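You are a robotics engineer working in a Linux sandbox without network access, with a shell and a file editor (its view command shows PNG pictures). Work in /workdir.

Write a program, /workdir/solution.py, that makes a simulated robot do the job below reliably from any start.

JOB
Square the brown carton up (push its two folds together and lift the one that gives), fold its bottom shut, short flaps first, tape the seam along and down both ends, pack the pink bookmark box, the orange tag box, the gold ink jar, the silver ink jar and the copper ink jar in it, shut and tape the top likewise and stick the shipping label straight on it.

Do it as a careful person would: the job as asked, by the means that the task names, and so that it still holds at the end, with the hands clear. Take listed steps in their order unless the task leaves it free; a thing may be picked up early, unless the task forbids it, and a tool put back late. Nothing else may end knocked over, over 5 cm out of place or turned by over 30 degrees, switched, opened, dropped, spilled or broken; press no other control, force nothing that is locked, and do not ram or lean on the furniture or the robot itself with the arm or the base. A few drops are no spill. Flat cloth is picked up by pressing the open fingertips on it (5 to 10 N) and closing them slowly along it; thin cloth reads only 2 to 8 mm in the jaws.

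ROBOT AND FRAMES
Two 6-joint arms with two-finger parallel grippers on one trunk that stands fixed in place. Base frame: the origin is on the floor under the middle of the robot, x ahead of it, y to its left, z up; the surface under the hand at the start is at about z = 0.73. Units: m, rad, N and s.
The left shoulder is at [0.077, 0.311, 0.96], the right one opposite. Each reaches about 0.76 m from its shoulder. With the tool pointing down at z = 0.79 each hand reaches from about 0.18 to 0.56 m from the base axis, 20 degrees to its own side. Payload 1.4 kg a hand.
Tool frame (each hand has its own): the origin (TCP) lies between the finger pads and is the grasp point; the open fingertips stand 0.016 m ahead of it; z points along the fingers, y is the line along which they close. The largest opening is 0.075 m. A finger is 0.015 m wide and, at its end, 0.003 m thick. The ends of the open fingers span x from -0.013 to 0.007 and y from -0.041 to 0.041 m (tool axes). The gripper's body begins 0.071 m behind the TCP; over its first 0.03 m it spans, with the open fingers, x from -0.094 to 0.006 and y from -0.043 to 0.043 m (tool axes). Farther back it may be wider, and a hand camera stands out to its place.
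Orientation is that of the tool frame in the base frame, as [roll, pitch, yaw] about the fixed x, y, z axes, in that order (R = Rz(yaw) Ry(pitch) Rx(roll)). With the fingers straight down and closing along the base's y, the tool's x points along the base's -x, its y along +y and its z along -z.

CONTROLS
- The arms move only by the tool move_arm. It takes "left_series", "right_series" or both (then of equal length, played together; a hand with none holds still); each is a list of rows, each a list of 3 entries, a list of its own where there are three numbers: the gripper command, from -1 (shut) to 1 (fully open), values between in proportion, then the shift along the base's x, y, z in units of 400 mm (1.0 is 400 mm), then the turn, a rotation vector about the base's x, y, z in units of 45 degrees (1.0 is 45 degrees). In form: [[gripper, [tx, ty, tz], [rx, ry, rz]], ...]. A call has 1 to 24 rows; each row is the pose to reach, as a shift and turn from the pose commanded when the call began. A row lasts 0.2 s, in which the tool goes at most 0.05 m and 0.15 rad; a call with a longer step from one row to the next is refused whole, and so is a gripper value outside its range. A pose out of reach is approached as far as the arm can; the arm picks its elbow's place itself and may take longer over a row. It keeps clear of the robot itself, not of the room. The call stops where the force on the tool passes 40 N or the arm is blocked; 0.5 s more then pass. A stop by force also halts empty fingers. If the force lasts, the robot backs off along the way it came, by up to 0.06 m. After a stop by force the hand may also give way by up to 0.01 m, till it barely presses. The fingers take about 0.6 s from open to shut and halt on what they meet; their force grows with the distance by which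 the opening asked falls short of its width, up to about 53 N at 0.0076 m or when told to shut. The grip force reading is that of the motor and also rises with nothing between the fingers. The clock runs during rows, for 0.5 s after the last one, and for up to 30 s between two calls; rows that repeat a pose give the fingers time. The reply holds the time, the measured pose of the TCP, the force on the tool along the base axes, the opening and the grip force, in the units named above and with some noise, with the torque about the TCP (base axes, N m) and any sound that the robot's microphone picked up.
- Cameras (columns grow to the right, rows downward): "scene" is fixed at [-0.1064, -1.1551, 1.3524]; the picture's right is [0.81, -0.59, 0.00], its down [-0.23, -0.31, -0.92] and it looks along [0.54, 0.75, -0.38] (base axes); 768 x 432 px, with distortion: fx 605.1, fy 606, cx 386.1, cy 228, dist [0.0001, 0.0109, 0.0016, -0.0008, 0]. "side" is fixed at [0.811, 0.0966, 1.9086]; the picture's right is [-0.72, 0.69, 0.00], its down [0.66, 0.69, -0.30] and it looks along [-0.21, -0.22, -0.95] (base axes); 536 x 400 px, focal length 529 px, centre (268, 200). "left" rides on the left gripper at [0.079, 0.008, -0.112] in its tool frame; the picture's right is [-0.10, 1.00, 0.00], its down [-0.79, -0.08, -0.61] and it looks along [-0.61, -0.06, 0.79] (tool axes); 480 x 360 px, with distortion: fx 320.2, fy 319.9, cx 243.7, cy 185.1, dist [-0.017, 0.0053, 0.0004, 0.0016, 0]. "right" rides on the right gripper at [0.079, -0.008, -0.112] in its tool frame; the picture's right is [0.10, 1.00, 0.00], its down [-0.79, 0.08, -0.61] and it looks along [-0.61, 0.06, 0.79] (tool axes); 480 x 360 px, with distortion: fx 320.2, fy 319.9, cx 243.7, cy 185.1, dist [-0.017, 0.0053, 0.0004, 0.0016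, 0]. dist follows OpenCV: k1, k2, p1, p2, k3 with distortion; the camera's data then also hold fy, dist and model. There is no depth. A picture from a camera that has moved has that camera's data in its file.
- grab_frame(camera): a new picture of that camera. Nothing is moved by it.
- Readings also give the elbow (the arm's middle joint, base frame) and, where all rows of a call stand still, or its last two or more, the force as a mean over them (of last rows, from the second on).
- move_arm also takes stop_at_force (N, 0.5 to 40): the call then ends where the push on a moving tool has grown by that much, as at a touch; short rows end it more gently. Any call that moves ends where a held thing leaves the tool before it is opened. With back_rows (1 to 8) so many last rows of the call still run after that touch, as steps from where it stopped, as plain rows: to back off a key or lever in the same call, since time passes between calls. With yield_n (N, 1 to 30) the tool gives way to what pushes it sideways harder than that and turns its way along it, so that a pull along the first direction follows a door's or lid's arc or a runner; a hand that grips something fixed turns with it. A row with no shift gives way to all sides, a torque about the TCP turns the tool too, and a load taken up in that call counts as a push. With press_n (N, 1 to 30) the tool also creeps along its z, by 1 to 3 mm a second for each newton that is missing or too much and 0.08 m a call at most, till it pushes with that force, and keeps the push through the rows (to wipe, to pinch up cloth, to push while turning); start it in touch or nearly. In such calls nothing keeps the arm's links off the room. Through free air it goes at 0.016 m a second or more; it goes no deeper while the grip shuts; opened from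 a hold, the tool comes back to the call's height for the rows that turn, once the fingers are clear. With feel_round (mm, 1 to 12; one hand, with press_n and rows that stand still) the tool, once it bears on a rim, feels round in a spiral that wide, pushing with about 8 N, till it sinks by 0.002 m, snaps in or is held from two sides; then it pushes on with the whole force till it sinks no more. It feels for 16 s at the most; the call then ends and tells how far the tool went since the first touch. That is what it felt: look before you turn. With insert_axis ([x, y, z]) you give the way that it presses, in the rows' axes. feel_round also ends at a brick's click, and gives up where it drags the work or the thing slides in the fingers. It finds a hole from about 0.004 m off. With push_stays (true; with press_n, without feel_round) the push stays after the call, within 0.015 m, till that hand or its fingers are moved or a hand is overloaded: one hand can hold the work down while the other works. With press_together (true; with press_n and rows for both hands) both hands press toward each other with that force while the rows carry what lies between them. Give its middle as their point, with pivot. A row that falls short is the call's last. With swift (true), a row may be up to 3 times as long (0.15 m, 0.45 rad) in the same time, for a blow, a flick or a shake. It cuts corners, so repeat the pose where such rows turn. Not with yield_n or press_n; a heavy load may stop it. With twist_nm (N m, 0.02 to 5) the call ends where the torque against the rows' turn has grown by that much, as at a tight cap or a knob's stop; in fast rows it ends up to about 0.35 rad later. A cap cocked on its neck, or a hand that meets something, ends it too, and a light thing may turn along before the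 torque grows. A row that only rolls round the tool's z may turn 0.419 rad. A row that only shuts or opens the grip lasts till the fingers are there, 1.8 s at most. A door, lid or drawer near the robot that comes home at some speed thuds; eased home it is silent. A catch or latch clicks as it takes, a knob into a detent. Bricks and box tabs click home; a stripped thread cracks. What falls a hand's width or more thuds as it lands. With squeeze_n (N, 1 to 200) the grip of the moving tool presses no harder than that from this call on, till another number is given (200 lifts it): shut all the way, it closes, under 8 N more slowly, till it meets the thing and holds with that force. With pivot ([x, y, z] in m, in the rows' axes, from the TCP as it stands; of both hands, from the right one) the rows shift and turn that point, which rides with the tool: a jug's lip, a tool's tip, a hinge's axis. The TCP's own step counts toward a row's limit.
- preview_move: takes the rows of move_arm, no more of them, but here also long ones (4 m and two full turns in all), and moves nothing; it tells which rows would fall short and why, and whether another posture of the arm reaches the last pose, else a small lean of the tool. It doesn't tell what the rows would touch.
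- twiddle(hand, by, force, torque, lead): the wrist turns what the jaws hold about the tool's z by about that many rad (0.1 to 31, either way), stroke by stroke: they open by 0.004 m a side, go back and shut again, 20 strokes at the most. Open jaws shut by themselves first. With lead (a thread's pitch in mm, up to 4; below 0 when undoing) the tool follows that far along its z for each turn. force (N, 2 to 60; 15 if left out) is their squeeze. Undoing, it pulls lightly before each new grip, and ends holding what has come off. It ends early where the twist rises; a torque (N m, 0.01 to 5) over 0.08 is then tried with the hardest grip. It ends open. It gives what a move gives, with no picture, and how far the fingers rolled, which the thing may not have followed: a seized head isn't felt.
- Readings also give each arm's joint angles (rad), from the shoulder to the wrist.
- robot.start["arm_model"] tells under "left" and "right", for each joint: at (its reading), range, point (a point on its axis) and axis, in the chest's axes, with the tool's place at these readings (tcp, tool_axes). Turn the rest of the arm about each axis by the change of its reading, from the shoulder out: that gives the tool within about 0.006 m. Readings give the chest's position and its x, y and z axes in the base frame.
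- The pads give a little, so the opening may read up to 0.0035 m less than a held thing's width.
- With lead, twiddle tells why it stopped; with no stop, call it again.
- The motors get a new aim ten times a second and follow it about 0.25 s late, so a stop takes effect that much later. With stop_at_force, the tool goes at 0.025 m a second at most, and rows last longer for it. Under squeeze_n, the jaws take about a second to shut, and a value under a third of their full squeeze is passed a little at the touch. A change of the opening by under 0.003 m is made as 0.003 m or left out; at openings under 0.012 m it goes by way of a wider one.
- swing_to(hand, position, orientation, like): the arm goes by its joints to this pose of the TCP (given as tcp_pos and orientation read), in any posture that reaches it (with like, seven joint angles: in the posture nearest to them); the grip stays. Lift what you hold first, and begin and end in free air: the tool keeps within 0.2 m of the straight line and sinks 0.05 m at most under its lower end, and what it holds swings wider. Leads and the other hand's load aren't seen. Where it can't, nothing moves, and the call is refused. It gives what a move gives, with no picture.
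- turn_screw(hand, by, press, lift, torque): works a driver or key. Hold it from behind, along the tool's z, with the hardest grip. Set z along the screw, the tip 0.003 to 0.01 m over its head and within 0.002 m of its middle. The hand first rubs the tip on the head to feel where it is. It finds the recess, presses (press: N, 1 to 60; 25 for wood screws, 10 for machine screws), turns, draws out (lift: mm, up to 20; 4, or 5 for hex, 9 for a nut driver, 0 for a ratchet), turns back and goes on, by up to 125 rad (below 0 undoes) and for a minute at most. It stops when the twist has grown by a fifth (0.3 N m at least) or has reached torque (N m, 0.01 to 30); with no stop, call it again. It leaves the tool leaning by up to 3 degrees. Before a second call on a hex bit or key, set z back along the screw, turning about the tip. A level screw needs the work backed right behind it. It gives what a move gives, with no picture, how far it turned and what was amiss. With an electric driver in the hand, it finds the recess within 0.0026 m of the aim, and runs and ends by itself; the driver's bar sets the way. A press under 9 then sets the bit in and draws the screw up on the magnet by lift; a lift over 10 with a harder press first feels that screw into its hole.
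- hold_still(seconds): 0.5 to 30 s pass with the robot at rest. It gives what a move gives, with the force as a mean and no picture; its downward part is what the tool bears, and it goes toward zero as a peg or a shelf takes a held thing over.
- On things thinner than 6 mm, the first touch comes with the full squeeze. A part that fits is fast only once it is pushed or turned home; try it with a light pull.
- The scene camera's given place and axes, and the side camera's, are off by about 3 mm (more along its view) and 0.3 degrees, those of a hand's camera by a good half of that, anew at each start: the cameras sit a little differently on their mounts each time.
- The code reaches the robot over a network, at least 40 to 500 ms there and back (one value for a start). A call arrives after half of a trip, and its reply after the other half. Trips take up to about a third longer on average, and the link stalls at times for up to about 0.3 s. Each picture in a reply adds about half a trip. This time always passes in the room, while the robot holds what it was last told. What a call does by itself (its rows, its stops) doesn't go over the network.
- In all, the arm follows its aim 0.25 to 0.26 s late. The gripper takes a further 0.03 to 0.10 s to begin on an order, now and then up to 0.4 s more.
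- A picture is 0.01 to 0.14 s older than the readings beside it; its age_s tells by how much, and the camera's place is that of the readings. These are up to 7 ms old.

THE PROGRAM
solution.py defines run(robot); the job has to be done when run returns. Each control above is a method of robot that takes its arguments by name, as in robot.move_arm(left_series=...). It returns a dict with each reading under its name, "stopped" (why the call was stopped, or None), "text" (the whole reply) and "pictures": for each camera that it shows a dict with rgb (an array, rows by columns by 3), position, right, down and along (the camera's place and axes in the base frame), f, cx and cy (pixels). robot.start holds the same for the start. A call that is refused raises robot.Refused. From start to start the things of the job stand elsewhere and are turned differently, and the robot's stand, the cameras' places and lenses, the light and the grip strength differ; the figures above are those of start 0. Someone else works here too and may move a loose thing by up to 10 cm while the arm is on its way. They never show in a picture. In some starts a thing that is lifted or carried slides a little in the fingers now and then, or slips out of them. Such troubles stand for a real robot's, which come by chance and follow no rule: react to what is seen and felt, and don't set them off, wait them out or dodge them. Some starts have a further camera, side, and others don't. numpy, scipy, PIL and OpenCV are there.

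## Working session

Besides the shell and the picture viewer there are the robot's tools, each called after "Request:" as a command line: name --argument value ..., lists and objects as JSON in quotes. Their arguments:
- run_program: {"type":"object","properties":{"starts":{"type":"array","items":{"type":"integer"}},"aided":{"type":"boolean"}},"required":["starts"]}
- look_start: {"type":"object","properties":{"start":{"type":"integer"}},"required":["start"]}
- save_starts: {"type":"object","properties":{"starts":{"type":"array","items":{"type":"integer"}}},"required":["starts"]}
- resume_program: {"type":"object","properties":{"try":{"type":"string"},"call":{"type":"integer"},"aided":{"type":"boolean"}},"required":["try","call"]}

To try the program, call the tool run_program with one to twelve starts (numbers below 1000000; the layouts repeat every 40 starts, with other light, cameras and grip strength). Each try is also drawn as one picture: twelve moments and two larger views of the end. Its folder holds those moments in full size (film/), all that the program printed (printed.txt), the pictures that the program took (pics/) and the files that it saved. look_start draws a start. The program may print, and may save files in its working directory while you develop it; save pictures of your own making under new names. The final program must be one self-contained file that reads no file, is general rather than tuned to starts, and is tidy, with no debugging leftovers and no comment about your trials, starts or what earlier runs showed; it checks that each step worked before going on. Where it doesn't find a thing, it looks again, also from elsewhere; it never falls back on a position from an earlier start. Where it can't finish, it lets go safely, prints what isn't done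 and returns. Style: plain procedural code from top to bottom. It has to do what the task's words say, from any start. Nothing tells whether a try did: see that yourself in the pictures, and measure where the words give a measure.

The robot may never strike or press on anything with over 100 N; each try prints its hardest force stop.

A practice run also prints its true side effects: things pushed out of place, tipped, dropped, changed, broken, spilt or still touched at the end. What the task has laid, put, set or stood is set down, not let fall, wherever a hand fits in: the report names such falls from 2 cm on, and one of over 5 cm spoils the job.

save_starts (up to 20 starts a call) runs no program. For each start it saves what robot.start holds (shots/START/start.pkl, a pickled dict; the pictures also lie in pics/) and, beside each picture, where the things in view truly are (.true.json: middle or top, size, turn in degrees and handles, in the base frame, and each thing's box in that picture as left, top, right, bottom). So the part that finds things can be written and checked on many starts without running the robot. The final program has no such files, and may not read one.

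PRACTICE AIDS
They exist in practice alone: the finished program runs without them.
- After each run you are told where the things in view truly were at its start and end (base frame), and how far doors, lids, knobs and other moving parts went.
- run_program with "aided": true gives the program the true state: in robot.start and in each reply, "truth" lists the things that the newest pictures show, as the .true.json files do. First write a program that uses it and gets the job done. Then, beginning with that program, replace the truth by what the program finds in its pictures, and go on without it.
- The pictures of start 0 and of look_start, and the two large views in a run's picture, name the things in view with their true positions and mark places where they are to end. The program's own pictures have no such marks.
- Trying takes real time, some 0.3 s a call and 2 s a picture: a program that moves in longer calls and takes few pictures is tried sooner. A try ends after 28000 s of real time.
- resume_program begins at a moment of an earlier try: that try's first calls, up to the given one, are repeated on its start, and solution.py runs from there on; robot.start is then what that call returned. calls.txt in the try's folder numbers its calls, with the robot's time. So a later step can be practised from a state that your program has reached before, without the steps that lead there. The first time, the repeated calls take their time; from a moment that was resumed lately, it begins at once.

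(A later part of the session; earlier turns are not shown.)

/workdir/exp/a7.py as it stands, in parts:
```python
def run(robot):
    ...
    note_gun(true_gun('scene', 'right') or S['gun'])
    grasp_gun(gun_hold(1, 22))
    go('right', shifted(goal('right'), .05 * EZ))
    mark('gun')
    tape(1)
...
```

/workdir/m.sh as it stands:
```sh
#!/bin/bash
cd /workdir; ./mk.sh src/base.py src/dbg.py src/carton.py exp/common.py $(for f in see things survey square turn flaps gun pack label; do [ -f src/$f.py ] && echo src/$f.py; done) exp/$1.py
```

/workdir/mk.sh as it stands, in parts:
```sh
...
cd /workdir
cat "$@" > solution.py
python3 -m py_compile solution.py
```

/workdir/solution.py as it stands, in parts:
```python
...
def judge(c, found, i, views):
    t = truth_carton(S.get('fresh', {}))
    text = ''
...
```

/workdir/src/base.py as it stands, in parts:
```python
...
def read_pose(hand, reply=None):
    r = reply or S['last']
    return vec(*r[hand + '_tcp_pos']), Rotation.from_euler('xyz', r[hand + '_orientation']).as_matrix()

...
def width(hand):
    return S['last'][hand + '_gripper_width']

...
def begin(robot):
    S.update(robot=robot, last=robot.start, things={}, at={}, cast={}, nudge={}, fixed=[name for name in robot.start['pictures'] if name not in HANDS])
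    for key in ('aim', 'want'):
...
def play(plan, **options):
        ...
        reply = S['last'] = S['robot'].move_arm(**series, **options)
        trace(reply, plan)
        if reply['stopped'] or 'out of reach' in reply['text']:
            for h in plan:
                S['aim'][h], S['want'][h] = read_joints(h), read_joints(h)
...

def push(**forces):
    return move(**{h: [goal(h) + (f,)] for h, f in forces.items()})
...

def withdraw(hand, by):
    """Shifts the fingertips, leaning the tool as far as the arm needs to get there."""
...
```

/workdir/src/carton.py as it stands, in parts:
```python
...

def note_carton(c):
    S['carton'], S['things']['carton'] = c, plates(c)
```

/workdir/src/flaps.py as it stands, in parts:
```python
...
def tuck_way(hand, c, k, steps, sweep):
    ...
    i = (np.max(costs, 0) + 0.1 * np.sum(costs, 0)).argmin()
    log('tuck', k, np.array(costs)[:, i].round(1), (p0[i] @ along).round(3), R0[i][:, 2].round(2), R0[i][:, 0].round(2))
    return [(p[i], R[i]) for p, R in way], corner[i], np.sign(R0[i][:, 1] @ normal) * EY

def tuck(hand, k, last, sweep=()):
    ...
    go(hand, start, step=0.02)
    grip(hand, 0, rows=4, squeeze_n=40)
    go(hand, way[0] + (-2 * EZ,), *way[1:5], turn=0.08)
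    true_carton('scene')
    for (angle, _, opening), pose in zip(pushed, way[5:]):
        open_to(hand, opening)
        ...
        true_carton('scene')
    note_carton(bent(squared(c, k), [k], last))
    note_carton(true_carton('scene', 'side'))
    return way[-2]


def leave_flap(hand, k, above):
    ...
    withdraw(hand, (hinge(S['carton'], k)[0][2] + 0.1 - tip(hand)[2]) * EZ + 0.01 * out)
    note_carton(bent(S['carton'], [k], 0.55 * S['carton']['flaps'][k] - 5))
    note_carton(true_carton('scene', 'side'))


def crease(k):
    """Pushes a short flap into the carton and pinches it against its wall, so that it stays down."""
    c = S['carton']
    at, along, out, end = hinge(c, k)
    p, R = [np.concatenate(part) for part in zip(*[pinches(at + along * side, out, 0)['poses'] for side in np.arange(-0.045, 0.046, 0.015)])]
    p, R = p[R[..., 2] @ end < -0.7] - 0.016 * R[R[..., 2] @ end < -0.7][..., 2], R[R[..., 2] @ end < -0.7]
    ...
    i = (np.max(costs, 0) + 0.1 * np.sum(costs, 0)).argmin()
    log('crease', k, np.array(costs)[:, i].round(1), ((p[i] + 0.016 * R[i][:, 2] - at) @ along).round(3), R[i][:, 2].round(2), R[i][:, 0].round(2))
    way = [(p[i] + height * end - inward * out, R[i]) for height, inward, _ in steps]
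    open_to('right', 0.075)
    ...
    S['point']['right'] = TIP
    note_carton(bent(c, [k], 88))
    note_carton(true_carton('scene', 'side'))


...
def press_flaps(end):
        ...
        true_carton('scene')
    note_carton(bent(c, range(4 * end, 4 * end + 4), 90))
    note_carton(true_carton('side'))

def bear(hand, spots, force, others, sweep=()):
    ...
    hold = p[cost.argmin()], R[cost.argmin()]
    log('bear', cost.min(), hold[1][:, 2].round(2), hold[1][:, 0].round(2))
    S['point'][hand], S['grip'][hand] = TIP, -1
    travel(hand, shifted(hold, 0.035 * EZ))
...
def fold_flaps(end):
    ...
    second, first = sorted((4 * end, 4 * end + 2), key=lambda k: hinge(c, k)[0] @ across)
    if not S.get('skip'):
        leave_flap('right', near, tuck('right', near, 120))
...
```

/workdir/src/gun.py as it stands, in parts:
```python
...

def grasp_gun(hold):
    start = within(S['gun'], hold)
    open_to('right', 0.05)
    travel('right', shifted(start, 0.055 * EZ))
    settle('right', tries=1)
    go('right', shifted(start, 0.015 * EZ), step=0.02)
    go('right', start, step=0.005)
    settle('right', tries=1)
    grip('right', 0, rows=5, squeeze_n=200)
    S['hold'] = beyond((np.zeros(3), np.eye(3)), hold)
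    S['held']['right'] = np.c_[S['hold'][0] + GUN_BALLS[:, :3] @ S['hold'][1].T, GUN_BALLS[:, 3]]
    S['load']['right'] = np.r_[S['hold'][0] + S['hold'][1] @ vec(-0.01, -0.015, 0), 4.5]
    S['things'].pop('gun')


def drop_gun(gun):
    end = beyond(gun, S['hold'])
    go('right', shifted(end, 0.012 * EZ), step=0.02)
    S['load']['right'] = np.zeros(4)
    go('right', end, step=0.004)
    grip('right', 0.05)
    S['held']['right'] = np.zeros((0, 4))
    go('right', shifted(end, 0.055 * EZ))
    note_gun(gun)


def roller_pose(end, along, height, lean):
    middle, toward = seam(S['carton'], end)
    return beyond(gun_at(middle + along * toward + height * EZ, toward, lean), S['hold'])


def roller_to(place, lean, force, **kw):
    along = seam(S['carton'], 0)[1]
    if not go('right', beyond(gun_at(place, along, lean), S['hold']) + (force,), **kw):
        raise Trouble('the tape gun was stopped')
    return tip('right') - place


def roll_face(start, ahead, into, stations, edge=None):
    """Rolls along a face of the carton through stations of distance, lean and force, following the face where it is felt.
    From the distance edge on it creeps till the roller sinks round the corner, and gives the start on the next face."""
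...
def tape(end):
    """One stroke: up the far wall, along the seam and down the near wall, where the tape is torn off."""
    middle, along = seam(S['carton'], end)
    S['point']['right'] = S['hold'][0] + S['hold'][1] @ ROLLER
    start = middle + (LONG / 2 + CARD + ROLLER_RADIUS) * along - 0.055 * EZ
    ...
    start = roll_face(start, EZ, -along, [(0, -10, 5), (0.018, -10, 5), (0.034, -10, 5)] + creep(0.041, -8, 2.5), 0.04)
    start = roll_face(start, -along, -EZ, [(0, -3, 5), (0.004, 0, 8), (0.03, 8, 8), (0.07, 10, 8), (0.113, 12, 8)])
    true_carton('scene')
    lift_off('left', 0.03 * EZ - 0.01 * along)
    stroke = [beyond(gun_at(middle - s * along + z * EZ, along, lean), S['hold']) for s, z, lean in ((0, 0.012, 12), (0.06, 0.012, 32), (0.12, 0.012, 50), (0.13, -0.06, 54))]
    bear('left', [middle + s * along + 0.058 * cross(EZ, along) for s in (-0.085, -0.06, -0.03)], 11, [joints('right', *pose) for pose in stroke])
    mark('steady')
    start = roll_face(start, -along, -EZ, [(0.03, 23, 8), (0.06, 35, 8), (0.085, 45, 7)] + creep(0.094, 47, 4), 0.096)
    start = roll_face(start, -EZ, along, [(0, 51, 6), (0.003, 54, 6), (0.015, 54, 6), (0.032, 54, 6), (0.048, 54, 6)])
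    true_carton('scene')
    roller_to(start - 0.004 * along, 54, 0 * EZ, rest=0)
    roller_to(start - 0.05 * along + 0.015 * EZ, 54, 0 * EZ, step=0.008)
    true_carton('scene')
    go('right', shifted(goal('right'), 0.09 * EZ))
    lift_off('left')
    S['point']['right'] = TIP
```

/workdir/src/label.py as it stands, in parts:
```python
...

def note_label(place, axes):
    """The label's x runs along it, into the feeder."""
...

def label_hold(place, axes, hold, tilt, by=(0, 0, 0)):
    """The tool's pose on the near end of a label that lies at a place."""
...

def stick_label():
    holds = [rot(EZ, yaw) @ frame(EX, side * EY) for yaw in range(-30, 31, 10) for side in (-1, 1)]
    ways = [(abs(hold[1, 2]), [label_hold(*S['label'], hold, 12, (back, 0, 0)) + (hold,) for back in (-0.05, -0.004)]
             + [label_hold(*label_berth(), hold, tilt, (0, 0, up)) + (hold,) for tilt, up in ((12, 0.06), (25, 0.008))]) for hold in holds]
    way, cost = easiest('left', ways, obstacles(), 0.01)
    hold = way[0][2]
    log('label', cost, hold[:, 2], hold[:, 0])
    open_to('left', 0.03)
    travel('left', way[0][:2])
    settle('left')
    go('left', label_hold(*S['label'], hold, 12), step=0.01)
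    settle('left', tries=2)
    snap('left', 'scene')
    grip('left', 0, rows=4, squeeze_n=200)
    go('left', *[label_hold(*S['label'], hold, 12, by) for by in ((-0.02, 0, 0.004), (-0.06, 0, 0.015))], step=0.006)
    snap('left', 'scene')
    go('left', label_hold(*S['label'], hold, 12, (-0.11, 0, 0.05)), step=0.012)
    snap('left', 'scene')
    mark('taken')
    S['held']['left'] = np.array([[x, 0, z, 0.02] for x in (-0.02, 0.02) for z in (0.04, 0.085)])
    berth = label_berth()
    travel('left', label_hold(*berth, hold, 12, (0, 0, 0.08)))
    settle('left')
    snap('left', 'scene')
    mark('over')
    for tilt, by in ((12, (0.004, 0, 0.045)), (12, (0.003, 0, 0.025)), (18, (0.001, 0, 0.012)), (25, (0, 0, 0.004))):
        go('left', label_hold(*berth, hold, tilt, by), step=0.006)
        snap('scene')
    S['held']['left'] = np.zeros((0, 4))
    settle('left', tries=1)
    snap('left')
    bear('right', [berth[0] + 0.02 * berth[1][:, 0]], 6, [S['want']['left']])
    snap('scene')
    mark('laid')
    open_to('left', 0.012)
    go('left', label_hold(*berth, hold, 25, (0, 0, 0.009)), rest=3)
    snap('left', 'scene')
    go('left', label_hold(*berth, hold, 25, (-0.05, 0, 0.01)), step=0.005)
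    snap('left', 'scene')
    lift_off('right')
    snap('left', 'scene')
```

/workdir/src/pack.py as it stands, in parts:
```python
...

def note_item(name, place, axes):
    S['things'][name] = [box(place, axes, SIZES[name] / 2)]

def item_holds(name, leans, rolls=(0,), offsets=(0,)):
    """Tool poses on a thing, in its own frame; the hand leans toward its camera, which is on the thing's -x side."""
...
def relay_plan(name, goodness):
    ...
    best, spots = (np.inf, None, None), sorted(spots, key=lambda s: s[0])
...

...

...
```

```bash
cd /workdir && python3 - <<'EOF'
def sub(f, *pairs):
    s=open(f).read()
    for a,b in pairs:
        assert a in s, (f,a)
        s=s.replace(a,b)
    open(f,'w').write(s)

sub('src/survey.py',
("""        scores += (np.minimum(np.linalg.norm(behind - before, axis=-1) / (behind + before + 1)[..., 0], 0.2) * shown).sum(1)""",
"""        step = cv2.blur((behind - before) / (behind + before + 1)[..., :1] * shown[..., None], (7, 1))
        scores += np.minimum(np.linalg.norm(step, axis=-1), 0.2).sum(1)"""),
("""    now, sureness = fit_thing('flat', x, views[3:4])
    if sureness < 0.9 or np.linalg.norm((now - x)[:2]) > 0.008:
        raise Trouble('the flat carton was moved')
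    note_carton(flat_carton(x))
""","""    note_carton(flat_carton(x))
    if not see_flat(views[3:]) or np.linalg.norm((S['carton']['middle'] - x)[:2]) > 0.008:
        raise Trouble('the flat carton was moved')
"""),
("def table_edge(views):", '''def see_flat(views):
    """Whether the carton lies flat about where it was; if so, its place is noted."""
    c = S['carton']
    x = vec(*c['middle'][:2], bearing(c['axes'][:, 0]))
    for start in [x] + search(lambda x: flat_parts(x, 'warm'), views, [], x, (0.15, 0.15), 0.012, x[2] + np.arange(-48, 49, 8)):
        x, found = refine(flat_parts, start, vec(0.02, 0.02, 5), views, known('carton'), slops(views), (0.015, 0.008, 0.004, 0.003))[:2]
        log('  flat', x, round(found, 2), error('flat', x))
        if found > 0.72:
            note_carton(flat_carton(x))
            return True
    return False


def table_edge(views):'''))

sub('src/things.py',
("""def see_carton(*guesses, loose=(), free=None):
    \"\"\"Looks where the carton is, and at what angles its loose flaps stand. Gives the number of the guess that fits.
    Where the views leave a doubt it looks again with every camera, and then from elsewhere with a free hand.\"\"\"
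    guesses, hand = guesses or [S['carton']], max(HANDS, key=carton_in_sight)
""","""def see_carton(loose=(), free=None):
    \"\"\"Looks where the carton is, and at what angles its loose flaps stand. Gives how far it is from where it was thought to be.
    Where the views leave a doubt it looks again with every camera, and then from elsewhere with a free hand.\"\"\"
    before, hand = S['carton'], max(HANDS, key=carton_in_sight)
"""),
("""        fits = [fit_carton(c, views) + (i,) for i, c in enumerate(guesses)]
        if max(fit[1] for fit in fits) < 0.75:
            fits += [fit_carton(c, views, True) + (i,) for i, c in enumerate(guesses)]
        c, found, i = max(fits, key=lambda fit: fit[1])
""","""        c, found = fit_carton(before, views)
        if found < 0.72:
            c, found = max([(c, found + 0.03)] + [fit_carton(guess, views, True) for guess in [before] + S['maybe']], key=lambda fit: fit[1])
"""),
("c = judge(c, found, i, views)","c = judge(c, found, effort, views)"),
("""            note_carton(c)
            return i
""","""            note_carton(c)
            S['maybe'] = []
            return np.linalg.norm(folds(c) - folds(before), axis=1).max()
"""))

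sub('src/base.py', ("things={}, at={}, cast={}","things={}, at={}, maybe=[], taken={}, packed=[], heard='', cast={}"),
("        trace(reply, plan)\n","        trace(reply, plan)\n        S['heard'] += str(reply.get('heard'))\n"),
("def push(**forces):","""def must(done, what):
    if not done:
        raise Trouble(what)


def push(**forces):"""))

sub('src/carton.py', ("def note_carton(c):", '''def bench():
    """The carton's working place, on the table and clear of the tray, and the turn of its long walls that suits both arms there."""
    place = vec(np.clip(S['edge'] + 0.16, 0.42, 0.49), min(-0.2, corners(S['things']['tray'])[:, 1].min() - 0.155), 0)
    return place, bearing(place - shoulder('right')) - 56


def note_carton(c):'''))

s=open('src/square.py').read()
a=s.index('def square_up(')
s=s[:a]+'''def reopened(c, opened):
    """The lying carton opened to another angle, the wall on the table staying where it is."""
    s = dict(c, opened=float(opened))
    return moved(s, by=folds(c)[0] - folds(s)[0])


def square_up():
    """The left fingers stop one fold; the right ones push the other toward it, lift it and lead it well past square, so that it stays."""
    if not see_flat([picture(name) for name in S['fixed']]):
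        see_carton(free='right')
    c, boxes = S['carton'], obstacles('carton')[1:]
    if c['opened'] > 76:
        return
    u, u2 = c['axes'][:, 0], heading(120)
    foot, foot2 = folds(c)[1] * vec(1, 1, 0) + TABLE * EZ + 0.001 * u, bench()[0] + vec(0, -0.04, TABLE) + LONG / 2 * u2
    first = c['opened'] if c['opened'] > 8 else 0
    S['point']['right'] = FACE
    (stop, _), cost = easiest('left', [((lean - 20) / 40 + abs(tilt - 5) / 40, [(*stop_pose(foot, u, lean, tilt, h), lean, tilt) for h in (0, 0.04)])
                                       for lean in (20, 30, 40, 50) for tilt in (5, 15, 25, 35)], boxes, 0)
    lifter, cost2 = easiest('right', [(abs(tilt) / 40, [(*lifter_pose(foot, u, a, 14, tilt), tilt) for a in (0, 75)]) for tilt in range(-40, 41, 10)], boxes, 0)
    late, cost3 = easiest('right', [(abs(t) / 80, [(*lifter_pose(foot2, u2, a, l, t), t) for a, l in ((75, 5), (100, 14), (135, 25))]) for t in range(-50, 51, 10)], boxes, 0)
    lean, tilt, spin = stop[2], stop[3], lifter[0][2]
    log('square', lean, tilt, spin, late[0][2], 'cost %.1f %.1f %.1f' % (cost, cost2, cost3))

    def at(gap, height, rise):
        return dict(left=[stop_pose(foot + gap * u, u, lean, tilt, height)], right=[shifted(lifter_pose(foot, u, first, 14, spin), rise * EZ - gap * u)])

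    def bent(t, opened, force, off=0):
        way = heading(bearing(u) + t * wrap(bearing(u2) - bearing(u)))
        left, right = diagonal_push(way, opened, force, 0)
        late_lean = np.interp(opened, [80, 100, 135], [14 - 9 * t, 14, 25])
        return dict(left=[stop_pose(foot + (foot2 - foot) * t, way, max(lean, np.interp(opened, [75, 90], [0, 62])), tilt + (5 - tilt) * t, np.interp(opened, [75, 90], [0.004, 0.02])) + (left,)],
                    right=[shifted(lifter_pose(foot + (foot2 - foot) * t, way, opened, late_lean, spin + (late[0][2] - spin) * t), off * EZ) + (right,)])

    for hand, way in at(0.02, 0.04, 0.04).items():
        S['grip'][hand] = -1
        travel(hand, way[0])
    must(first or see_flat([picture('scene')]) and np.abs(folds(S['carton']) - folds(c)).max() < 0.007, 'the flat carton was moved')
    move(**at(0.014, 0.008, 0.009), step=0.015)
    settle(*HANDS, tries=2)
    move(**at(0.014, -0.004, 0), step=0.003)
    push(left=-3 * EZ)
    move(**at(0, -0.002, 0), step=0.003)
    push(left=-8 * u - 3 * EZ, right=6 * u)
    if not first:
        go('right', *at(0, 0, 0.023)['right'], step=0.005)
        push(left=-26 * u - 8 * EZ, right=26 * u)
    S['maybe'] = [reopened(c, a) for a in (15, 30, 45, 60)]
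    for opened, force in ((15, 26), (20, 22), (25, 18), (30, 15), (40, 10), (50, 7), (60, 5), (75, 4)):
        left, right = diagonal_push(u, opened, force, 2 + force / 5)
        if opened > first:
            must(move(left=[stop_pose(foot, u, lean, tilt, -0.002) + (left,)], right=[lifter_pose(foot, u, opened, 14, spin) + (right,)], step=0.01, rest=0), 'the carton does not give')
    note_carton(reopened(c, 75))
    must(see_carton() < 0.04, 'the fold did not lift')
    for t, opened in ((0.1, 75), (0.4, 75), (0.7, 75), (1, 75), (1, 90), (1, 105), (1, 120), (1, 135)):
        move(**bent(t, opened, 4), step=0.01, rest=0)
    stay(*HANDS, rows=10)
    for opened, off in ((120, 0), (105, 0.002), (95, 0.008), (90, 0.018)):
        move(**bent(1, opened, 0, off), step=0.01, rest=0)
    move(left=[shifted(goal('left'), 0.04 * u2 + 0.03 * EZ)], right=[shifted(goal('right'), 0.01 * EZ - 0.04 * u2)])
    S['point']['right'] = TIP
    note_carton(moved(reopened(c, 86), rot(EZ, bearing(u2) - bearing(u)), foot, foot2 - foot))
    S['maybe'] = [reopened(S['carton'], a) for a in (30, 45, 60)]
    see_carton(free='right')
    must(S['carton']['opened'] > 76, 'the carton does not stay square')
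'''
open('src/square.py','w').write(s)

sub('src/turn.py',
("def lay_down(place, yaw):","def lay_down():"),
("""    c = S['carton']
    along = seam(c, 0)[1]
    spot""","""    c, (place, yaw) = S['carton'], bench()
    place, yaw, along = place - 0.03 * EY, yaw - 18, seam(c, 0)[1]
    spot"""),
("""        log('clasp', hand, round(cost, 1), [(R[:, 2].round(2), R[:, 0].round(1)) for p, R in ways[hand][::len(states) - 1]])
""","""        log('clasp', hand, 'cost %.1f' % cost)
        must(ways[hand], 'the %s hand cannot clasp the carton' % hand)
"""),
("""    settle(*HANDS, tries=1)
    move(**at(0, 0.002), step=0.01, rest=0)
""","""    settle(*HANDS, tries=1)
    must(see_carton() < 0.012, 'the carton was moved')
    S['maybe'] = [states[i][0] for i in (0, 3, 5)]
    move(**at(0, 0.002), step=0.01, rest=0)
"""),
("""        t = true_carton('scene'); log('   fingers in carton', [(1000 * t['axes'].T @ (tip(h) - t['middle'])).round(0) for h in HANDS])
""",""),
("""    note_carton(states[-1][0])
""","""    note_carton(states[-1][0])
    park('left')
"""),
("""    log('round', cost, [i for i, s in enumerate(choices) if s is states], way and [way[i][1][:, 2].round(2) for i in (0, -1)])
""","""    log('round', 'cost %.1f' % cost, [i for i, s in enumerate(choices) if s is states])
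    must(cost < 60, 'no flap of the carton is within reach')
"""),
("""    grip('right', 0, rows=4, squeeze_n=15)
    go('right', *way[2:-2], step=0.02, turn=0.1)
    true_carton('scene')
""","""    must(grip('right', 0, rows=4, squeeze_n=15) > 0.001, 'the fingers missed the flap')
    S['maybe'] = states[::3]
    must(go('right', *way[2:-2], step=0.02, turn=0.1) and width('right') > 0.001, 'the carton slipped from the fingers')
"""))
s=open('src/turn.py').read()
a=s.index('def stand_up(')
s=s[:a]+'''def stand(end):
    """Brings the carton to stand at its working place with this end up."""
    (place, yaw), flaps = bench(), range(4 * end, 4 * end + 4)
    for _ in range(6):
        see_carton(free='right')
        c = S['carton']
        out, turn = hinge(c, 4 * end)[3], wrap(yaw - bearing(c['axes'][:, 0]), 180)
        if out[2] < -0.5:
            lay_down()
        elif out[2] < 0.5:
            take_round([swinging(c, cross(out, EZ), 90, place, spin) for spin in range(-150, -90, 10)], flaps)
        elif abs(turn) > 7 or np.linalg.norm((c['middle'] - place)[:2]) > 0.018:
            take_round([swinging(c, EX, 0, place, turn)], flaps)
        else:
            return
    raise Trouble('the carton does not come to stand where it should')
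'''
open('src/turn.py','w').write(s)

sub('src/flaps.py',
("""    log('tuck', k, np.array(costs)[:, i].round(1), (p0[i] @ along).round(3), R0[i][:, 2].round(2), R0[i][:, 0].round(2))
""","""    log('tuck', k, 'cost %.1f' % np.array(costs)[:, i].max(), np.array(costs)[:, i].round(0))
"""),
("""    grip(hand, 0, rows=4, squeeze_n=40)
    go(hand, way[0] + (-2 * EZ,), *way[1:5], turn=0.08)
    true_carton('scene')
""","""    must(grip(hand, 0, rows=4, squeeze_n=40) > 0.001, 'the fingers missed the flap')
    go(hand, way[0] + (-2 * EZ,), *way[1:5], turn=0.08)
"""),
("""        true_carton('scene')
    note_carton(bent(squared(c, k), [k], last))
    note_carton(true_carton('scene', 'side'))
""","""    note_carton(bent(squared(c, k), [k], last))
"""),
("""    note_carton(bent(S['carton'], [k], 0.55 * S['carton']['flaps'][k] - 5))
    note_carton(true_carton('scene', 'side'))
""","""    note_carton(bent(S['carton'], [k], 0.55 * S['carton']['flaps'][k] - 5))
"""),
("""    log('crease', k, np.array(costs)[:, i].round(1), ((p[i] + 0.016 * R[i][:, 2] - at) @ along).round(3), R[i][:, 2].round(2), R[i][:, 0].round(2))
""","""    log('crease', k, 'cost %.1f' % np.array(costs)[:, i].max(), np.array(costs)[:, i].round(0))
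"""),
("""step=0.01)
    true_carton('scene', 'side')
""","""step=0.01)
"""),
("""rest=2)
        true_carton('scene', 'side')
""","""rest=2)
"""),
("""step=0.005)
    true_carton('scene', 'side')
""","""step=0.005)
"""),
("""    note_carton(bent(c, [k], 88))
    note_carton(true_carton('scene', 'side'))
""","""    note_carton(bent(c, [k], 88))
"""),
("""        true_carton('scene')
    note_carton(bent(c, range(4 * end, 4 * end + 4), 90))
    note_carton(true_carton('side'))
""","""    note_carton(bent(c, range(4 * end, 4 * end + 4), 90))
"""),
("""    log('bear', cost.min(), hold[1][:, 2].round(2), hold[1][:, 0].round(2))
""","""    log('bear', hand, 'cost %.1f' % cost.min())
"""))
s=open('src/flaps.py').read()
a=s.index("    if not S.get('skip'):")
s=s[:a]+'''    if c['flaps'][first] < 25:
        if c['flaps'][near] < 45:
            leave_flap('right', near, tuck('right', near, 120))
            see_carton([near])
        if S['carton']['flaps'][near] < 72:
            crease(near)
            see_carton([near], 'right')
        must(S['carton']['flaps'][near] >= 65, 'the first short flap does not stay down')
        mark('creased')
        above = tuck('right', far, 98, sweep_of(first))
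        see_carton()
        above_first = tuck('left', first, 86)
        leave_flap('right', far, above)
        note_carton(bent(S['carton'], [near, far], 90))
        see_carton()
        middle = seam(S['carton'], end)[0]
        bear('right', [middle + s * along + 0.028 * across for s in (0.03, 0.055)], 9, [S['want']['left']], sweep_of(second))
        leave_flap('left', first, above_first)
        note_carton(bent(S['carton'], [first], 90))
        see_carton()
        mark('first')
    if c['flaps'][second] < 25:
        leave_flap('left', second, tuck('left', second, 86))
        see_carton([second])
    press_flaps(end)
    if S['push']['right'].any():
        lift_off('right')
    see_carton()
'''
open('src/flaps.py','w').write(s)

s=open('src/gun.py').read()
a=s.index('def grasp_gun('); b=s.index('def roller_to(')
s=s[:a]+'''def grasp_gun(hold):
    """Takes the gun by its handle and lifts it a little."""
    open_to('right', 0.05)
    travel('right', shifted(within(lying_gun(S['at']['gun']), hold), 0.055 * EZ))
    settle('right', tries=1)
    must(recheck('gun', 'right'), 'the tape gun was moved')
    start = within(lying_gun(S['at']['gun']), hold)
    go('right', shifted(start, 0.015 * EZ), step=0.02)
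    go('right', start, step=0.005)
    settle('right', tries=1)
    must(0.015 < grip('right', 0, rows=5, squeeze_n=200) < 0.028, 'the fingers missed the tape gun')
    S['hold'], S['taken']['right'] = beyond((np.zeros(3), np.eye(3)), hold), ('gun', start)
    S['held']['right'] = np.c_[S['hold'][0] + GUN_BALLS[:, :3] @ S['hold'][1].T, GUN_BALLS[:, 3]]
    S['load']['right'] = np.r_[S['hold'][0] + S['hold'][1] @ vec(-0.01, -0.015, 0), 4.5]
    S['things'].pop('gun')
    must(go('right', shifted(start, 0.04 * EZ), step=0.015), 'the tape gun slipped from the fingers')


def drop_gun(x):
    """Lays the gun down at a place and turn."""
    end = beyond(lying_gun(x), S['hold'])
    travel('right', shifted(end, 0.04 * EZ))
    go('right', shifted(end, 0.012 * EZ), step=0.02)
    S['load']['right'] = np.zeros(4)
    go('right', end, step=0.004)
    grip('right', 0.05)
    let_off('right')
    go('right', shifted(end, 0.055 * EZ))
    note('gun', x)


def shift_gun(x):
    """Brings the gun to a place and turn, unless it lies about there."""
    for _ in range(3):
        if np.linalg.norm((S['at']['gun'] - x)[:2]) < 0.02 and abs(wrap(S['at']['gun'][2] - x[2])) < 8:
            return
        holds = [(abs(slant - 22) / 30, gun_hold(side, slant)) for side in (-1, 1) for slant in (0, 12, 22, 32)]
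        way, cost = easiest('right', [(extra, [shifted(within(lying_gun(at), hold), rise * EZ) + (hold,) for at in (S['at']['gun'], x) for rise in (0.005, 0.055)])
                                      for extra, hold in holds], obstacles('gun')[1:], 0.05)
        log('shift gun', 'cost %.1f' % cost, way[0][2][1][:, 0].round(2))
        grasp_gun(way[0][2])
        drop_gun(x)
        recheck('gun', 'right')
    raise Trouble('the tape gun does not come to lie where it should')


def gun_rest():
    """Where the gun lies between its uses, so that it can be taken the right way round for taping."""
    return vec(max(0.45, S['edge'] + 0.08), min(-0.56, bench()[0][1] - 0.31), 45)


'''+s[b:]
open('src/gun.py','w').write(s)
sub('src/gun.py',
("""    middle, along = seam(S['carton'], end)
    S['point']['right'] = S['hold'][0]""","""    grasp_gun(gun_hold(1, 22))
    (middle, along), S['heard'] = seam(S['carton'], end), ''
    S['point']['right'] = S['hold'][0]"""),
("""(0.113, 12, 8)])
    true_carton('scene')
""","""(0.113, 12, 8)])
"""),
("""(0.048, 54, 6)])
    true_carton('scene')
""","""(0.048, 54, 6)])
"""),
("""step=0.008)
    true_carton('scene')
""","""step=0.008)
"""),
("""    lift_off('left')
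    S['point']['right'] = TIP
""","""    lift_off('left')
    S['point']['right'] = TIP
    log('heard', S['heard'].replace('None', ''))
    park('left')
    drop_gun(gun_rest())


def seal(end):
    \"\"\"Folds the end that is up shut and tapes it.\"\"\"
    flaps = range(4 * end, 4 * end + 4)
    if S['carton']['flaps'][flaps].max() < 25:
        shift_gun(gun_rest())
        stand(end)
    else:
        see_carton(flaps, 'right')
    fold_flaps(end)
    mark('shut')
    tape(end)
    see_carton(flaps[::2], 'right')
    must(S['carton']['flaps'][flaps[::2]].min() > 78, 'the tape does not hold the flaps')
    note_carton(level(bent(S['carton'], flaps, 90)))
"""))

sub('src/base.py',("def withdraw(hand, by):",'''def let_off(hand):
    """Notes that a hand holds nothing."""
    S['held'][hand], S['load'][hand] = np.zeros((0, 4)), np.zeros(4)
    S['taken'].pop(hand, None)


def withdraw(hand, by):'''))

s=open('src/pack.py').read()
a=s.index('def note_item('); b=s.index('def item_holds(')
s=s[:a]+s[b:]
a=s.index('def pick(')
s=s[:a]+'''def pick(hand, name, at):
    """Takes a thing up with the tool at this pose."""
    open_to(hand, min(SIZES[name][1] + 0.022, 0.075))
    travel(hand, shifted(at, 0.05 * EZ))
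    settle(hand, tries=2)
    off = recheck(name, hand)
    must(off, 'the %s was moved' % TITLES[name])
    at, (place, axes, half) = within(off, at), S['things'][name][0]
    go(hand, shifted(at, 0.022 * EZ), step=0.015, rest=0)
    go(hand, at, step=0.006)
    settle(hand, tries=1)
    must(abs(grip(hand, 0, rows=5, squeeze_n=25) - SIZES[name][1] + 0.001) < 0.005, 'the fingers missed the %s' % TITLES[name])
    del S['things'][name]
    line = place + np.linspace(-1, 1, 5)[:, None] * (half[0] - half[1]) * axes[:, 0]
    S['held'][hand] = np.c_[(line - at[0]) @ at[1], np.full(5, half[2])]
    S['load'][hand], S['taken'][hand] = vec(0, 0, 0.016, 0.8), (name, at)
    must(go(hand, shifted(at, 0.06 * EZ), step=0.015), 'the %s slipped from the fingers' % TITLES[name])


def release(hand, name, at, opening):
    S['load'][hand] = np.zeros(4)
    go(hand, shifted(at, -0.002 * EZ), step=0.004)
    must(width(hand) > SIZES[name][1] - 0.01, 'the %s slipped from the fingers' % TITLES[name])
    grip(hand, SIZES[name][1] + opening)
    let_off(hand)


def pack(name):
    """Puts a thing into the carton with the right hand; where that cannot take it well, the left one brings it nearer first."""
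    if name not in S['things']:
        seek(name, [picture(camera) for camera in S['fixed']])
    see_carton(free='right')
    holds = packing_holds(name)
    ways = berth_ways(name, holds)
    goodness = np.array([w[0] for w in ways])
    p, R, cost = lift_costs('right', name, *S['things'][name][0][:2], holds)
    if (cost.min(1) + goodness).min() > goodness.min() + 1.5:
        total, take, put, spot = relay_plan(name, goodness)
        log('relay', name, 'cost %.1f' % (total - goodness.min()), spot)
        if total < (cost.min(1) + goodness).min() + 2:
            park('right')
            pick('left', name, take)
            travel('left', shifted(put, 0.05 * EZ))
            go('left', shifted(put, 0.012 * EZ), step=0.015)
            settle('left', tries=1)
            release('left', name, put, 0.02)
            go('left', shifted(put, 0.05 * EZ), step=0.02)
            note(name, spot)
            park('left')
            p, R, cost = lift_costs('right', name, *S['things'][name][0][:2], holds)
    i, j = np.unravel_index((cost + goodness[:, None]).argmin(), cost.shape)
    way = ways[i][1]
    log('pack', name, 'cost %.1f %.1f' % (cost[i, j], goodness[i]))
    must(cost[i, j] + goodness[i] < 60, 'the %s is out of reach' % TITLES[name])
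    pick('right', name, (p[i, j], R[i, j]))
    travel('right', way[-1])
    settle('right', tries=2)
    go('right', *way[-2:5:-1], step=0.015)
    settle('right', tries=1)
    go('right', *way[5:0:-1], step=0.012)
    release('right', name, way[0], 0.009)
    go('right', *way[1:], step=0.012)
    A = shaft(S['carton'])[0]
    note(name, vec(*(S['carton']['middle'] + A @ BERTHS[name])[:2], bearing(A[:, 0])), FLOOR - TABLE + BERTHS[name][2])
    x, sureness = fit_thing(name, S['at'][name], [picture('right')], FLOOR - TABLE - 0.003 + BERTHS[name][2])
    t = S.get('fresh', {}).get(NAMES[name])
    log('packed', name, x, round(sureness, 2), t and ((1000 * (t['centre'] - S['own']['middle']) @ A).round(0), t['centre'][2], t['tilt'], wrap(t['yaw'] - bearing(A[:, 0]), 180)))
'''
s=s.replace("best, spots = (np.inf, None, None), sorted","best, spots = (np.inf, None, None, None), sorted").replace("(p2[i, put[i].argmin()], R2[i, put[i].argmin()]), (spot, A)","(p2[i, put[i].argmin()], R2[i, put[i].argmin()]), vec(*spot[:2], bearing(A[:, 0]))")
open('src/pack.py','w').write(s)

s=open('src/label.py').read()
a=s.index('def note_label('); b=s.index('def label_hold(')
s=s[:a]+s[b:]
a=s.index('def stick_label(')
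s=s[:a]+'''def stick_label():
    """The left hand draws the label off its feeder and lays it on the carton; the right one holds it down, then rubs it on."""
    see_carton(free='right')
    park('right')
    seek('label', [look_down(S['at']['label'], hand='left')])
    fed, berth = placed(S['at']['label'], TABLE + 0.075), label_berth()
    holds = [rot(EZ, yaw) @ frame(EX, side * EY) for yaw in range(-40, 41, 10) for side in (-1, 1)]
    ways = [(abs(hold[1, 2]), [label_hold(*fed, hold, 12, (back, 0, 0)) + (hold,) for back in (-0.05, -0.004)]
             + [label_hold(*berth, hold, tilt, (0, 0, up)) + (hold,) for tilt, up in ((12, 0.06), (25, 0.008))]) for hold in holds]
    way, cost = easiest('left', ways, obstacles(), 0.01)
    hold = way[0][2]
    log('label', 'cost %.1f' % cost, hold[:, 2], hold[:, 0])
    open_to('left', 0.03)
    travel('left', way[0][:2])
    settle('left')
    go('left', label_hold(*fed, hold, 12), step=0.01)
    settle('left', tries=2)
    grip('left', 0, rows=4, squeeze_n=200)
    go('left', *[label_hold(*fed, hold, 12, by) for by in ((-0.02, 0, 0.004), (-0.06, 0, 0.015))], step=0.006)
    go('left', label_hold(*fed, hold, 12, (-0.11, 0, 0.05)), step=0.012)
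    grab('left'), grab('scene')
    S['held']['left'] = np.array([[x, 0, z, 0.02] for x in (-0.02, 0.02) for z in (0.04, 0.085)])
    travel('left', label_hold(*berth, hold, 12, (0, 0, 0.08)))
    settle('left')
    mark('over')
    for tilt, by in ((12, (0.004, 0, 0.045)), (12, (0.003, 0, 0.025)), (18, (0.001, 0, 0.012)), (25, (0, 0, 0.004))):
        go('left', label_hold(*berth, hold, tilt, by), step=0.006)
    let_off('left')
    settle('left', tries=1)
    bear('right', [berth[0] + 0.02 * berth[1][:, 0]], 6, [S['want']['left']])
    open_to('left', 0.012)
    go('left', label_hold(*berth, hold, 25, (0, 0, 0.009)), rest=3)
    go('left', label_hold(*berth, hold, 25, (-0.05, 0, 0.01)), step=0.005)
    go('left', label_hold(*berth, hold, 25, (-0.07, 0, 0.04)))
    park('left')
    lift_off('right')
    mark('laid')
    rub_label(*berth)


def rub_label(place, axes):
    """Strokes the label from its middle outward with the right fingertips."""
    ends = [place + axes @ (LABEL * vec(a, b, 0) / 2 * 0.8) for a, b in ((-1, 0), (-1, 1), (1, 1), (1, 0), (1, -1), (-1, -1))]
    cost = np.max([pose_costs('right', *touching(at + rise * EZ, tool_axes(), -EZ), obstacles('carton'), None, 0, plates(S['carton']))
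                   for at in ends for rise in (0, 0.02)], 0) + 3 * (1 + tool_axes()[:, 2, 2]) ** 2
    R = tool_axes()[cost.argmin()]
    log('rub', 'cost %.1f' % cost.min())
    travel('right', touching(place + 0.03 * EZ, R, -EZ))
    for at in ends:
        start = (2 * place + at) / 3 - 0.3 * (at - place) @ axes[:, 0] * axes[:, 0]
        go('right', touching(start + 0.015 * EZ, R, -EZ), touching(start + 0.003 * EZ, R, -EZ), touching(start, R, -EZ) + (-5 * EZ,),
           touching(at, R, -EZ), touching(at + 0.015 * EZ, R, -EZ) + (0 * EZ,), step=0.01, rest=0)
    lift_off('right')
    see_carton(free='right')
    aim_camera('right', place, -EZ, 0.25)
    grab('right')
    log('LABEL', S.get('fresh', {}).get('shipping label'), S['own']['middle'], bearing(S['own']['axes'][:, 0]))
'''
open('src/label.py','w').write(s)

open('src/main.py','w').write('''

# ---------------------------------------------------------------- the job

def let_go():
    """Puts back what the hands hold, frees them from the carton and parks them."""
    for hand in HANDS[::-1]:
        S['point'][hand] = TIP
        name, at = S['taken'].get(hand, (None, None))
        if name is None or width(hand) < 0.01:
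            let_off(hand)
            name = None
            grip(hand, min(width(hand) + 0.015, 0.075) if width(hand) > 0.001 else 0, squeeze_n=200)
        rise = 0.03
        if 'carton' in S and np.linalg.norm((tip(hand) - S['carton']['middle'])[:2]) < 0.2:
            rise = max(corners(plates(S['carton']))[:, 2].max() + 0.03 - tip(hand)[2], 0.03)
        try:
            withdraw(hand, rise * EZ)
        except Trouble:
            push(**{hand: 0 * EZ})
        if name:
            travel(hand, shifted(at, 0.04 * EZ))
            go(hand, at, step=0.008)
            grip(hand, min(width(hand) + 0.02, 0.075))
            let_off(hand)
            go(hand, shifted(at, 0.05 * EZ))
            note(name, S['at'][name])
    for hand in HANDS:
        park(hand)


def put_gun_back():
    if 'gun' not in S['things']:
        seek('gun', [picture(name) for name in S['fixed']])
    shift_gun(S['home'])
    for hand in HANDS:
        park(hand)


STEPS = ([('finding the things', survey, ()), ('squaring the carton up', square_up, ()), ('standing it on its top', stand, (0,)),
          ('shutting and taping the bottom', seal, (0,)), ('turning the carton over', stand, (1,))]
         + [('packing the ' + TITLES[name], pack, (name,)) for name in SIZES]
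         + [('shutting and taping the top', seal, (1,)), ('sticking the label on', stick_label, ()), ('putting the tape gun back', put_gun_back, ())])


def attempt(what, step, arguments):
    """Tries a step up to four times, letting go after each failure. Tells whether it was done."""
    for _ in range(TRIES):
        try:
            log('STEP', what, S.get('n'), S['last'].get('t'))
            step(*arguments)
            mark(what)
            return True
        except (Trouble, S['robot'].Refused) as trouble:
            print('While %s: %s.' % (what, trouble))
            log('TROUBLE', S.get('n'), trouble)
        try:
            let_go()
        except (Trouble, S['robot'].Refused) as trouble:
            print('While letting go: %s.' % trouble)
    return False


def work(steps):
    for i, step in enumerate(steps):
        if not attempt(*step):
            print('Not done: %s.' % '; '.join(what for what, _, _ in steps[i:]))
            return
    print('The carton is packed, taped and labelled.')
''')
sub('m.sh',("pack label;","pack label main;"))
EOF
cat > exp/full.py <<'EOF'


TRIES = 2


def run(robot):
    begin(robot)
    work(STEPS)
EOF
cat > tools/dry.py <<'EOF'
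"""dry.py layouts...: plays solution.py with an ideal arm and ideal eyes to find errors and reach problems"""
import sys, os, pickle, copy, io, re, time, numpy as np, contextlib
from scipy.spatial.transform import Rotation as Ro
sys.path.insert(0, '/workdir/tools')
os.makedirs('/tmp/dry%d'%os.getpid(), exist_ok=True); os.chdir('/tmp/dry%d'%os.getpid())
from lay import things
LAY=pickle.load(open('/workdir/v/layouts.pkl','rb'))
class Robot:
    class Refused(Exception): pass
    def __init__(s, n):
        s.start = pickle.load(open('/workdir/shots/%d/start.pkl' % n, 'rb')); s.n = 0
        s.now = copy.deepcopy({k: v for k, v in s.start.items() if k != 'pictures'})
    def reply(s):
        s.n += 1
        return dict(s.now, stopped=None, text='', pictures={})
    def move_arm(s, **k):
        s.now=dict(s.now)
        for h in ('left', 'right'):
            rows = k.get(h + '_series')
            if not rows: continue
            assert 1 <= len(rows) <= 24
            p,R=G['forward'](h,G['S']['want'][h]); s.now[h+'_tcp_pos']=list(p); s.now[h+'_orientation']=list(Ro.from_matrix(R).as_euler('xyz'))
            s.now[h + '_gripper_width'] = max(s.w, (rows[-1][0] + 1) * .0375); n = len(rows)
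        s.now['t'] += .2 * n + .5
        return s.reply()
    def hold_still(s, seconds): return s.reply()
    def grab_frame(s, camera): return dict(s.reply(), pictures={camera: s.start['pictures']['scene']})
def one(n, show):
    global G
    G={}; exec(compile(open('/workdir/solution.py').read(),'solution.py','exec'),G); S=G['S']; r=Robot(n); r.w=.003; L=LAY[n]; lines=[]
    G['log']=lambda *a: lines.append(' '.join(map(str,a))); G['trace']=G['mark']=G['dump']=lambda *a: None
    def survey():
        for h in G['HANDS']: G['park'](h)
        G['note_carton'](G['flat_carton'](L['flat']))
        for k in ('tray','gun','label','pink','orange','gold','silver','copper'): G['note'](k,L[k])
        S['edge'],S['home']=L['edge'],L['gun']; S['own']=S['carton']
        G['fence']()
    G['STEPS'][0]=('survey',survey,())
    G['picture']=lambda name: None
    G['see_flat']=lambda views: S['carton']['opened']<5
    def see(loose=(),free=None): G['note_carton'](G['level'](S['carton'])); return 0
    G['see_carton']=see
    def recheck(name,hand): r.w=.0218 if name=='gun' else G['SIZES'][name][1]-.001; return np.zeros(3),np.eye(3)
    G['recheck']=recheck; G['seek']=lambda name,views: G['note'](name,S['at'][name]); G['fit_thing']=lambda name,x,views,rise=0:(x,2)
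    lo=G['let_off']
    def let_off(h): lo(h); r.w=.003
    G['let_off']=let_off
    rt=G['roller_to']
    def roller_to(place,lean,force,**kw):
        d=rt(place,lean,force,**kw); f=np.linalg.norm(force)
        if f in (2.5,4.0):
            S['creep']=S.get('creep',0)+1
            if S['creep']%6==0: return d+.008*force/f
        return d
    G['roller_to']=roller_to; G['TRIES']=1
    for k,v in PATCH.items(): exec(v,G)
    out=io.StringIO(); t0=time.time()
    with contextlib.redirect_stdout(out): G['run'](r)
    costs=[]
    for l in lines:
        m=re.match(r'(.*?) ?cost ([-0-9. inf]*[0-9f])',l)
        if m: costs.append((m.group(1).split(' ')[0][:2]+''.join(m.group(1).split(' ')[1:2])[:2],max(float(x) for x in m.group(2).split())))
        m=re.match(r'travel (.)\w+ (-[0-9.]+)',l)
        if m and float(m.group(2))<-.004: costs.append(('TR'+m.group(1),-1000*float(m.group(2))))
    print('%2d'%n,'%dc %ds %.0fs'%(r.n,r.now['t'],time.time()-t0),' '.join('%s:%.0f'%c for c in costs if c[1]>LIM),out.getvalue().split('Not done')[0].replace('The carton is packed, taped and labelled.','').replace('\n',' '),flush=True)
    if show: open('/tmp/drylog.txt','w').write('\n'.join(lines))
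LIM=float(os.environ.get('LIM',4)); PATCH={'a':os.environ['PATCH']} if 'PATCH' in os.environ else {}
if __name__=='__main__':
    ns=[int(a) for a in sys.argv[1:]]
    for n in ns: one(n,len(ns)==1)
EOF
python3 - <<'EOF'
s=open('/workdir/src/survey.py').read()
a=s.index("    side = corners(S['things']['tray'])")
s=s[:a]+"    fence()\n"
s=s.replace("def survey():",'''def fence():
    """Keeps the arms off the back of the table and off what lies left of the tray, where other people's things stand."""
    side = corners(S['things']['tray'])[:, 1].max()
    S['things']['beyond'] = [box([S['edge'] + 0.72, 0, TABLE], np.eye(3), [0.25, 1, 0.3]), box([0.7, side + 0.34, TABLE], np.eye(3), [0.5, 0.3, 0.11])]


def survey():''')
open('/workdir/src/survey.py','w').write(s)
EOF
cat > /tmp/l.py <<'EOF'
import sys; sys.path.insert(0,'/workdir/tools')
from env import *
import env
env.log=quiet
out={}
for s in range(40):
    st=start(s); t=things(s); S['seen']=t; S.pop('own',None); L={k:true_x(k) for k in ('flat','label','pink','orange','gold','silver','copper')}
    vs=[picture(n,st['pictures'][n]) for n in S['fixed']]
    for v in vs: balance(v,flat_parts(L['flat']))
    miss=[k for k,v in L.items() if v is None]
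    o=L['orange']; A=rot(EZ,o[2]+90)
    L['tray']=vec(*(vec(o[0],o[1],0)-.005*A[:,0])[:2],o[2]+90)
    for k,d in (('pink',(-.085,0)),('gold',(.078,.064)),('silver',(.078,0)),('copper',(.078,-.064))):
        if L[k] is None: L[k]=o+A@vec(*d,0)
    note('tray',L['tray']); note_carton(flat_carton(L['flat']))
    if L['label'] is None: L['label']=locate('label',vs,L['tray']+[.2,-.06,0],(.1,.1))[0]
    L['gun'],f=locate('gun',vs,L['flat']+[.1,-.33,0],(.15,.18))
    L['edge']=table_edge(vs); out[s]=L
    print(s,miss,'flat',(L['flat']*[1000,1000,1]).round(),'tray',(L['tray']*[1000,1000,1]).round(),'gun',(L['gun']*[1000,1000,1]).round(),'%.2f'%f,'lab',(L['label']*[1000,1000,1]).round(),'edge %.0f %.0f'%(1000*L['edge'],1000*(L['tray'][0]-L['edge'])))
pickle.dump(out,open('/workdir/v/layouts.pkl','wb'))
EOF
sed -i "s/t = truth_carton/t = truth_carton/; s/c=true_carton()/c=truth_carton(t)/" tools/env.py; ./m.sh full; python3 /tmp/l.py | sed 's/\.//g; s/  */ /g'
```

```text
0 [] flat [ 502 -227 89] tray [471 102 -4] gun [ 529 -583 18] 099 lab [650 35 5] edge 292 179
1 [] flat [ 517 -264 118] tray [473 107 4] gun [ 544 -576 3] 099 lab [688 34 14] edge 296 177
2 [] flat [ 502 -169 106] tray [472 153 1] gun [ 533 -518 16] 099 lab [691 84 -5] edge 296 176
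3 [] flat [ 400 -250 85] tray [373 114 -1] gun [ 426 -571 12] 099 lab [568 48 -5] edge 190 183
4 [] flat [ 410 -230 90] tray [415 105 0] gun [ 516 -540 9] 099 lab [627 40 0] edge 242 173
5 [] flat [ 434 -223 99] tray [470 111 -2] gun [ 569 -526 -1] 099 lab [677 40 0] edge 288 182
6 [] flat [ 428 -256 121] tray [409 65 1] gun [ 524 -597 -1] 099 lab [602 -19 7] edge 242 167
7 [] flat [ 449 -224 78] tray [415 105 0] gun [ 518 -541 10] 099 lab [627 40 0] edge 242 173
8 [] flat [ 466 -164 116] tray [465 155 0] gun [ 559 -517 14] 099 lab [677 90 0] edge 286 179
9 [] flat [ 494 -220 92] tray [473 136 2] gun [ 579 -541 351] 028 lab [649 86 0] edge 290 183
10 [] flat [ 417 -244 96] tray [423 114 -1] gun [ 511 -567 0] 099 lab [640 39 -2] edge 242 181
11 [] flat [ 340 -318 102] tray [369 44 -3] gun [ 464 -607 9] 099 lab [566 -1 -14] edge 188 181
12 [] flat [ 515 -135 103] tray [513 182 4] gun [ 603 -424 -2] 099 lab [707 145 -15] edge 342 171
13 [] flat [ 378 -260 84] tray [411 65 0] gun [ 521 -608 22] 099 lab [622 -8 -16] edge 240 171
14 [] flat [ 470 -149 90] tray [466 197 2] gun [ 566 -417 9] 099 lab [665 121 24] edge 292 174
15 [] flat [ 324 -224 76] tray [363 89 2] gun [ 472 -557 0] 099 lab [596 38 -1] edge 192 171
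16 [] flat [ 496 -183 103] tray [517 150 2] gun [ 616 -484 22] 099 lab [744 92 3] edge 344 173
17 [] flat [ 338 -320 81] tray [358 6 0] gun [ 458 -609 24] 099 lab [586 -64 -2] edge 190 168
18 [] flat [ 385 -274 76] tray [418 47 -2] gun [ 512 -578 -1] 099 lab [653 -8 -3] edge 240 178
19 [] flat [ 460 -180 90] tray [465 155 0] gun [ 569 -486 9] 099 lab [677 90 0] edge 294 171
20 [] flat [ 382 -158 78] tray [421 163 -1] gun [ 515 -470 8] 099 lab [600 93 -10] edge 158 263
21 [] flat [ 478 -263 89] tray [474 94 7] gun [ 573 -559 4] 099 lab [669 48 -7] edge 286 188
22 [] flat [ 454 -208 101] tray [424 157 -4] gun [ 519 -486 11] 099 lab [617 84 0] edge 244 180
23 [] flat [ 371 -258 89] tray [358 47 -1] gun [ 438 -620 17] 099 lab [557 -15 7] edge 194 164
24 [] flat [ 510 -231 97] tray [515 105 0] gun [ 580 -574 8] 099 lab [747 30 21] edge 348 167
25 [] flat [ 432 -213 80] tray [464 150 -8] gun [ 561 -471 23] 099 lab [674 84 6] edge 292 172
26 [] flat [ 492 -86 -175] tray [420 202 -2] gun [ 509 -464 -0] 099 lab [637 125 20] edge 240 180
27 [] flat [ 407 -209 90] tray [460 107 1] gun [ 563 -546 5] 099 lab [678 43 0] edge 288 172
28 [] flat [ 386 -323 94] tray [366 7 0] gun [ 477 -670 357] 099 lab [560 -53 -8] edge 192 174
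29 [] flat [ 359 -340 87] tray [417 -10 3] gun [ 481 -673 7] 099 lab [652 -69 13] edge 238 179
30 [] flat [ 534 -165 108] tray [473 149 0] gun [ 525 -529 0] 099 lab [663 102 -15] edge 290 183
31 [] flat [ 528 -249 97] tray [565 105 0] gun [ 659 -558 -3] 099 lab [753 50 -19] edge 390 175
32 [] flat [ 378 -279 74] tray [372 55 5] gun [ 425 -627 16] 099 lab [602 -18 -2] edge 192 180
33 [] flat [ 364 -118 80] tray [410 194 0] gun [ 515 -462 -3] 099 lab [655 155 -25] edge 244 166
34 [] flat [ 446 -326 129] tray [365 5 0] gun [ 686 -836 104] 000 lab [580 -73 7] edge 188 177
35 [] flat [ 426 -229 98] tray [472 87 5] gun [ 560 -560 18] 099 lab [672 33 18] edge 288 184
36 [] flat [ 510 -230 90] tray [515 105 0] gun [ 616 -540 10] 099 lab [727 40 0] edge 340 175
37 [] flat [ 460 -230 90] tray [465 105 0] gun [ 567 -539 9] 099 lab [677 40 0] edge 294 171
38 [] flat [ 510 -230 90] tray [515 105 0] gun [ 616 -542 9] 099 lab [727 40 0] edge 340 175
39 [] flat [ 460 -230 90] tray [465 105 0] gun [ 572 -543 9] 099 lab [677 40 0] edge 330 135
```

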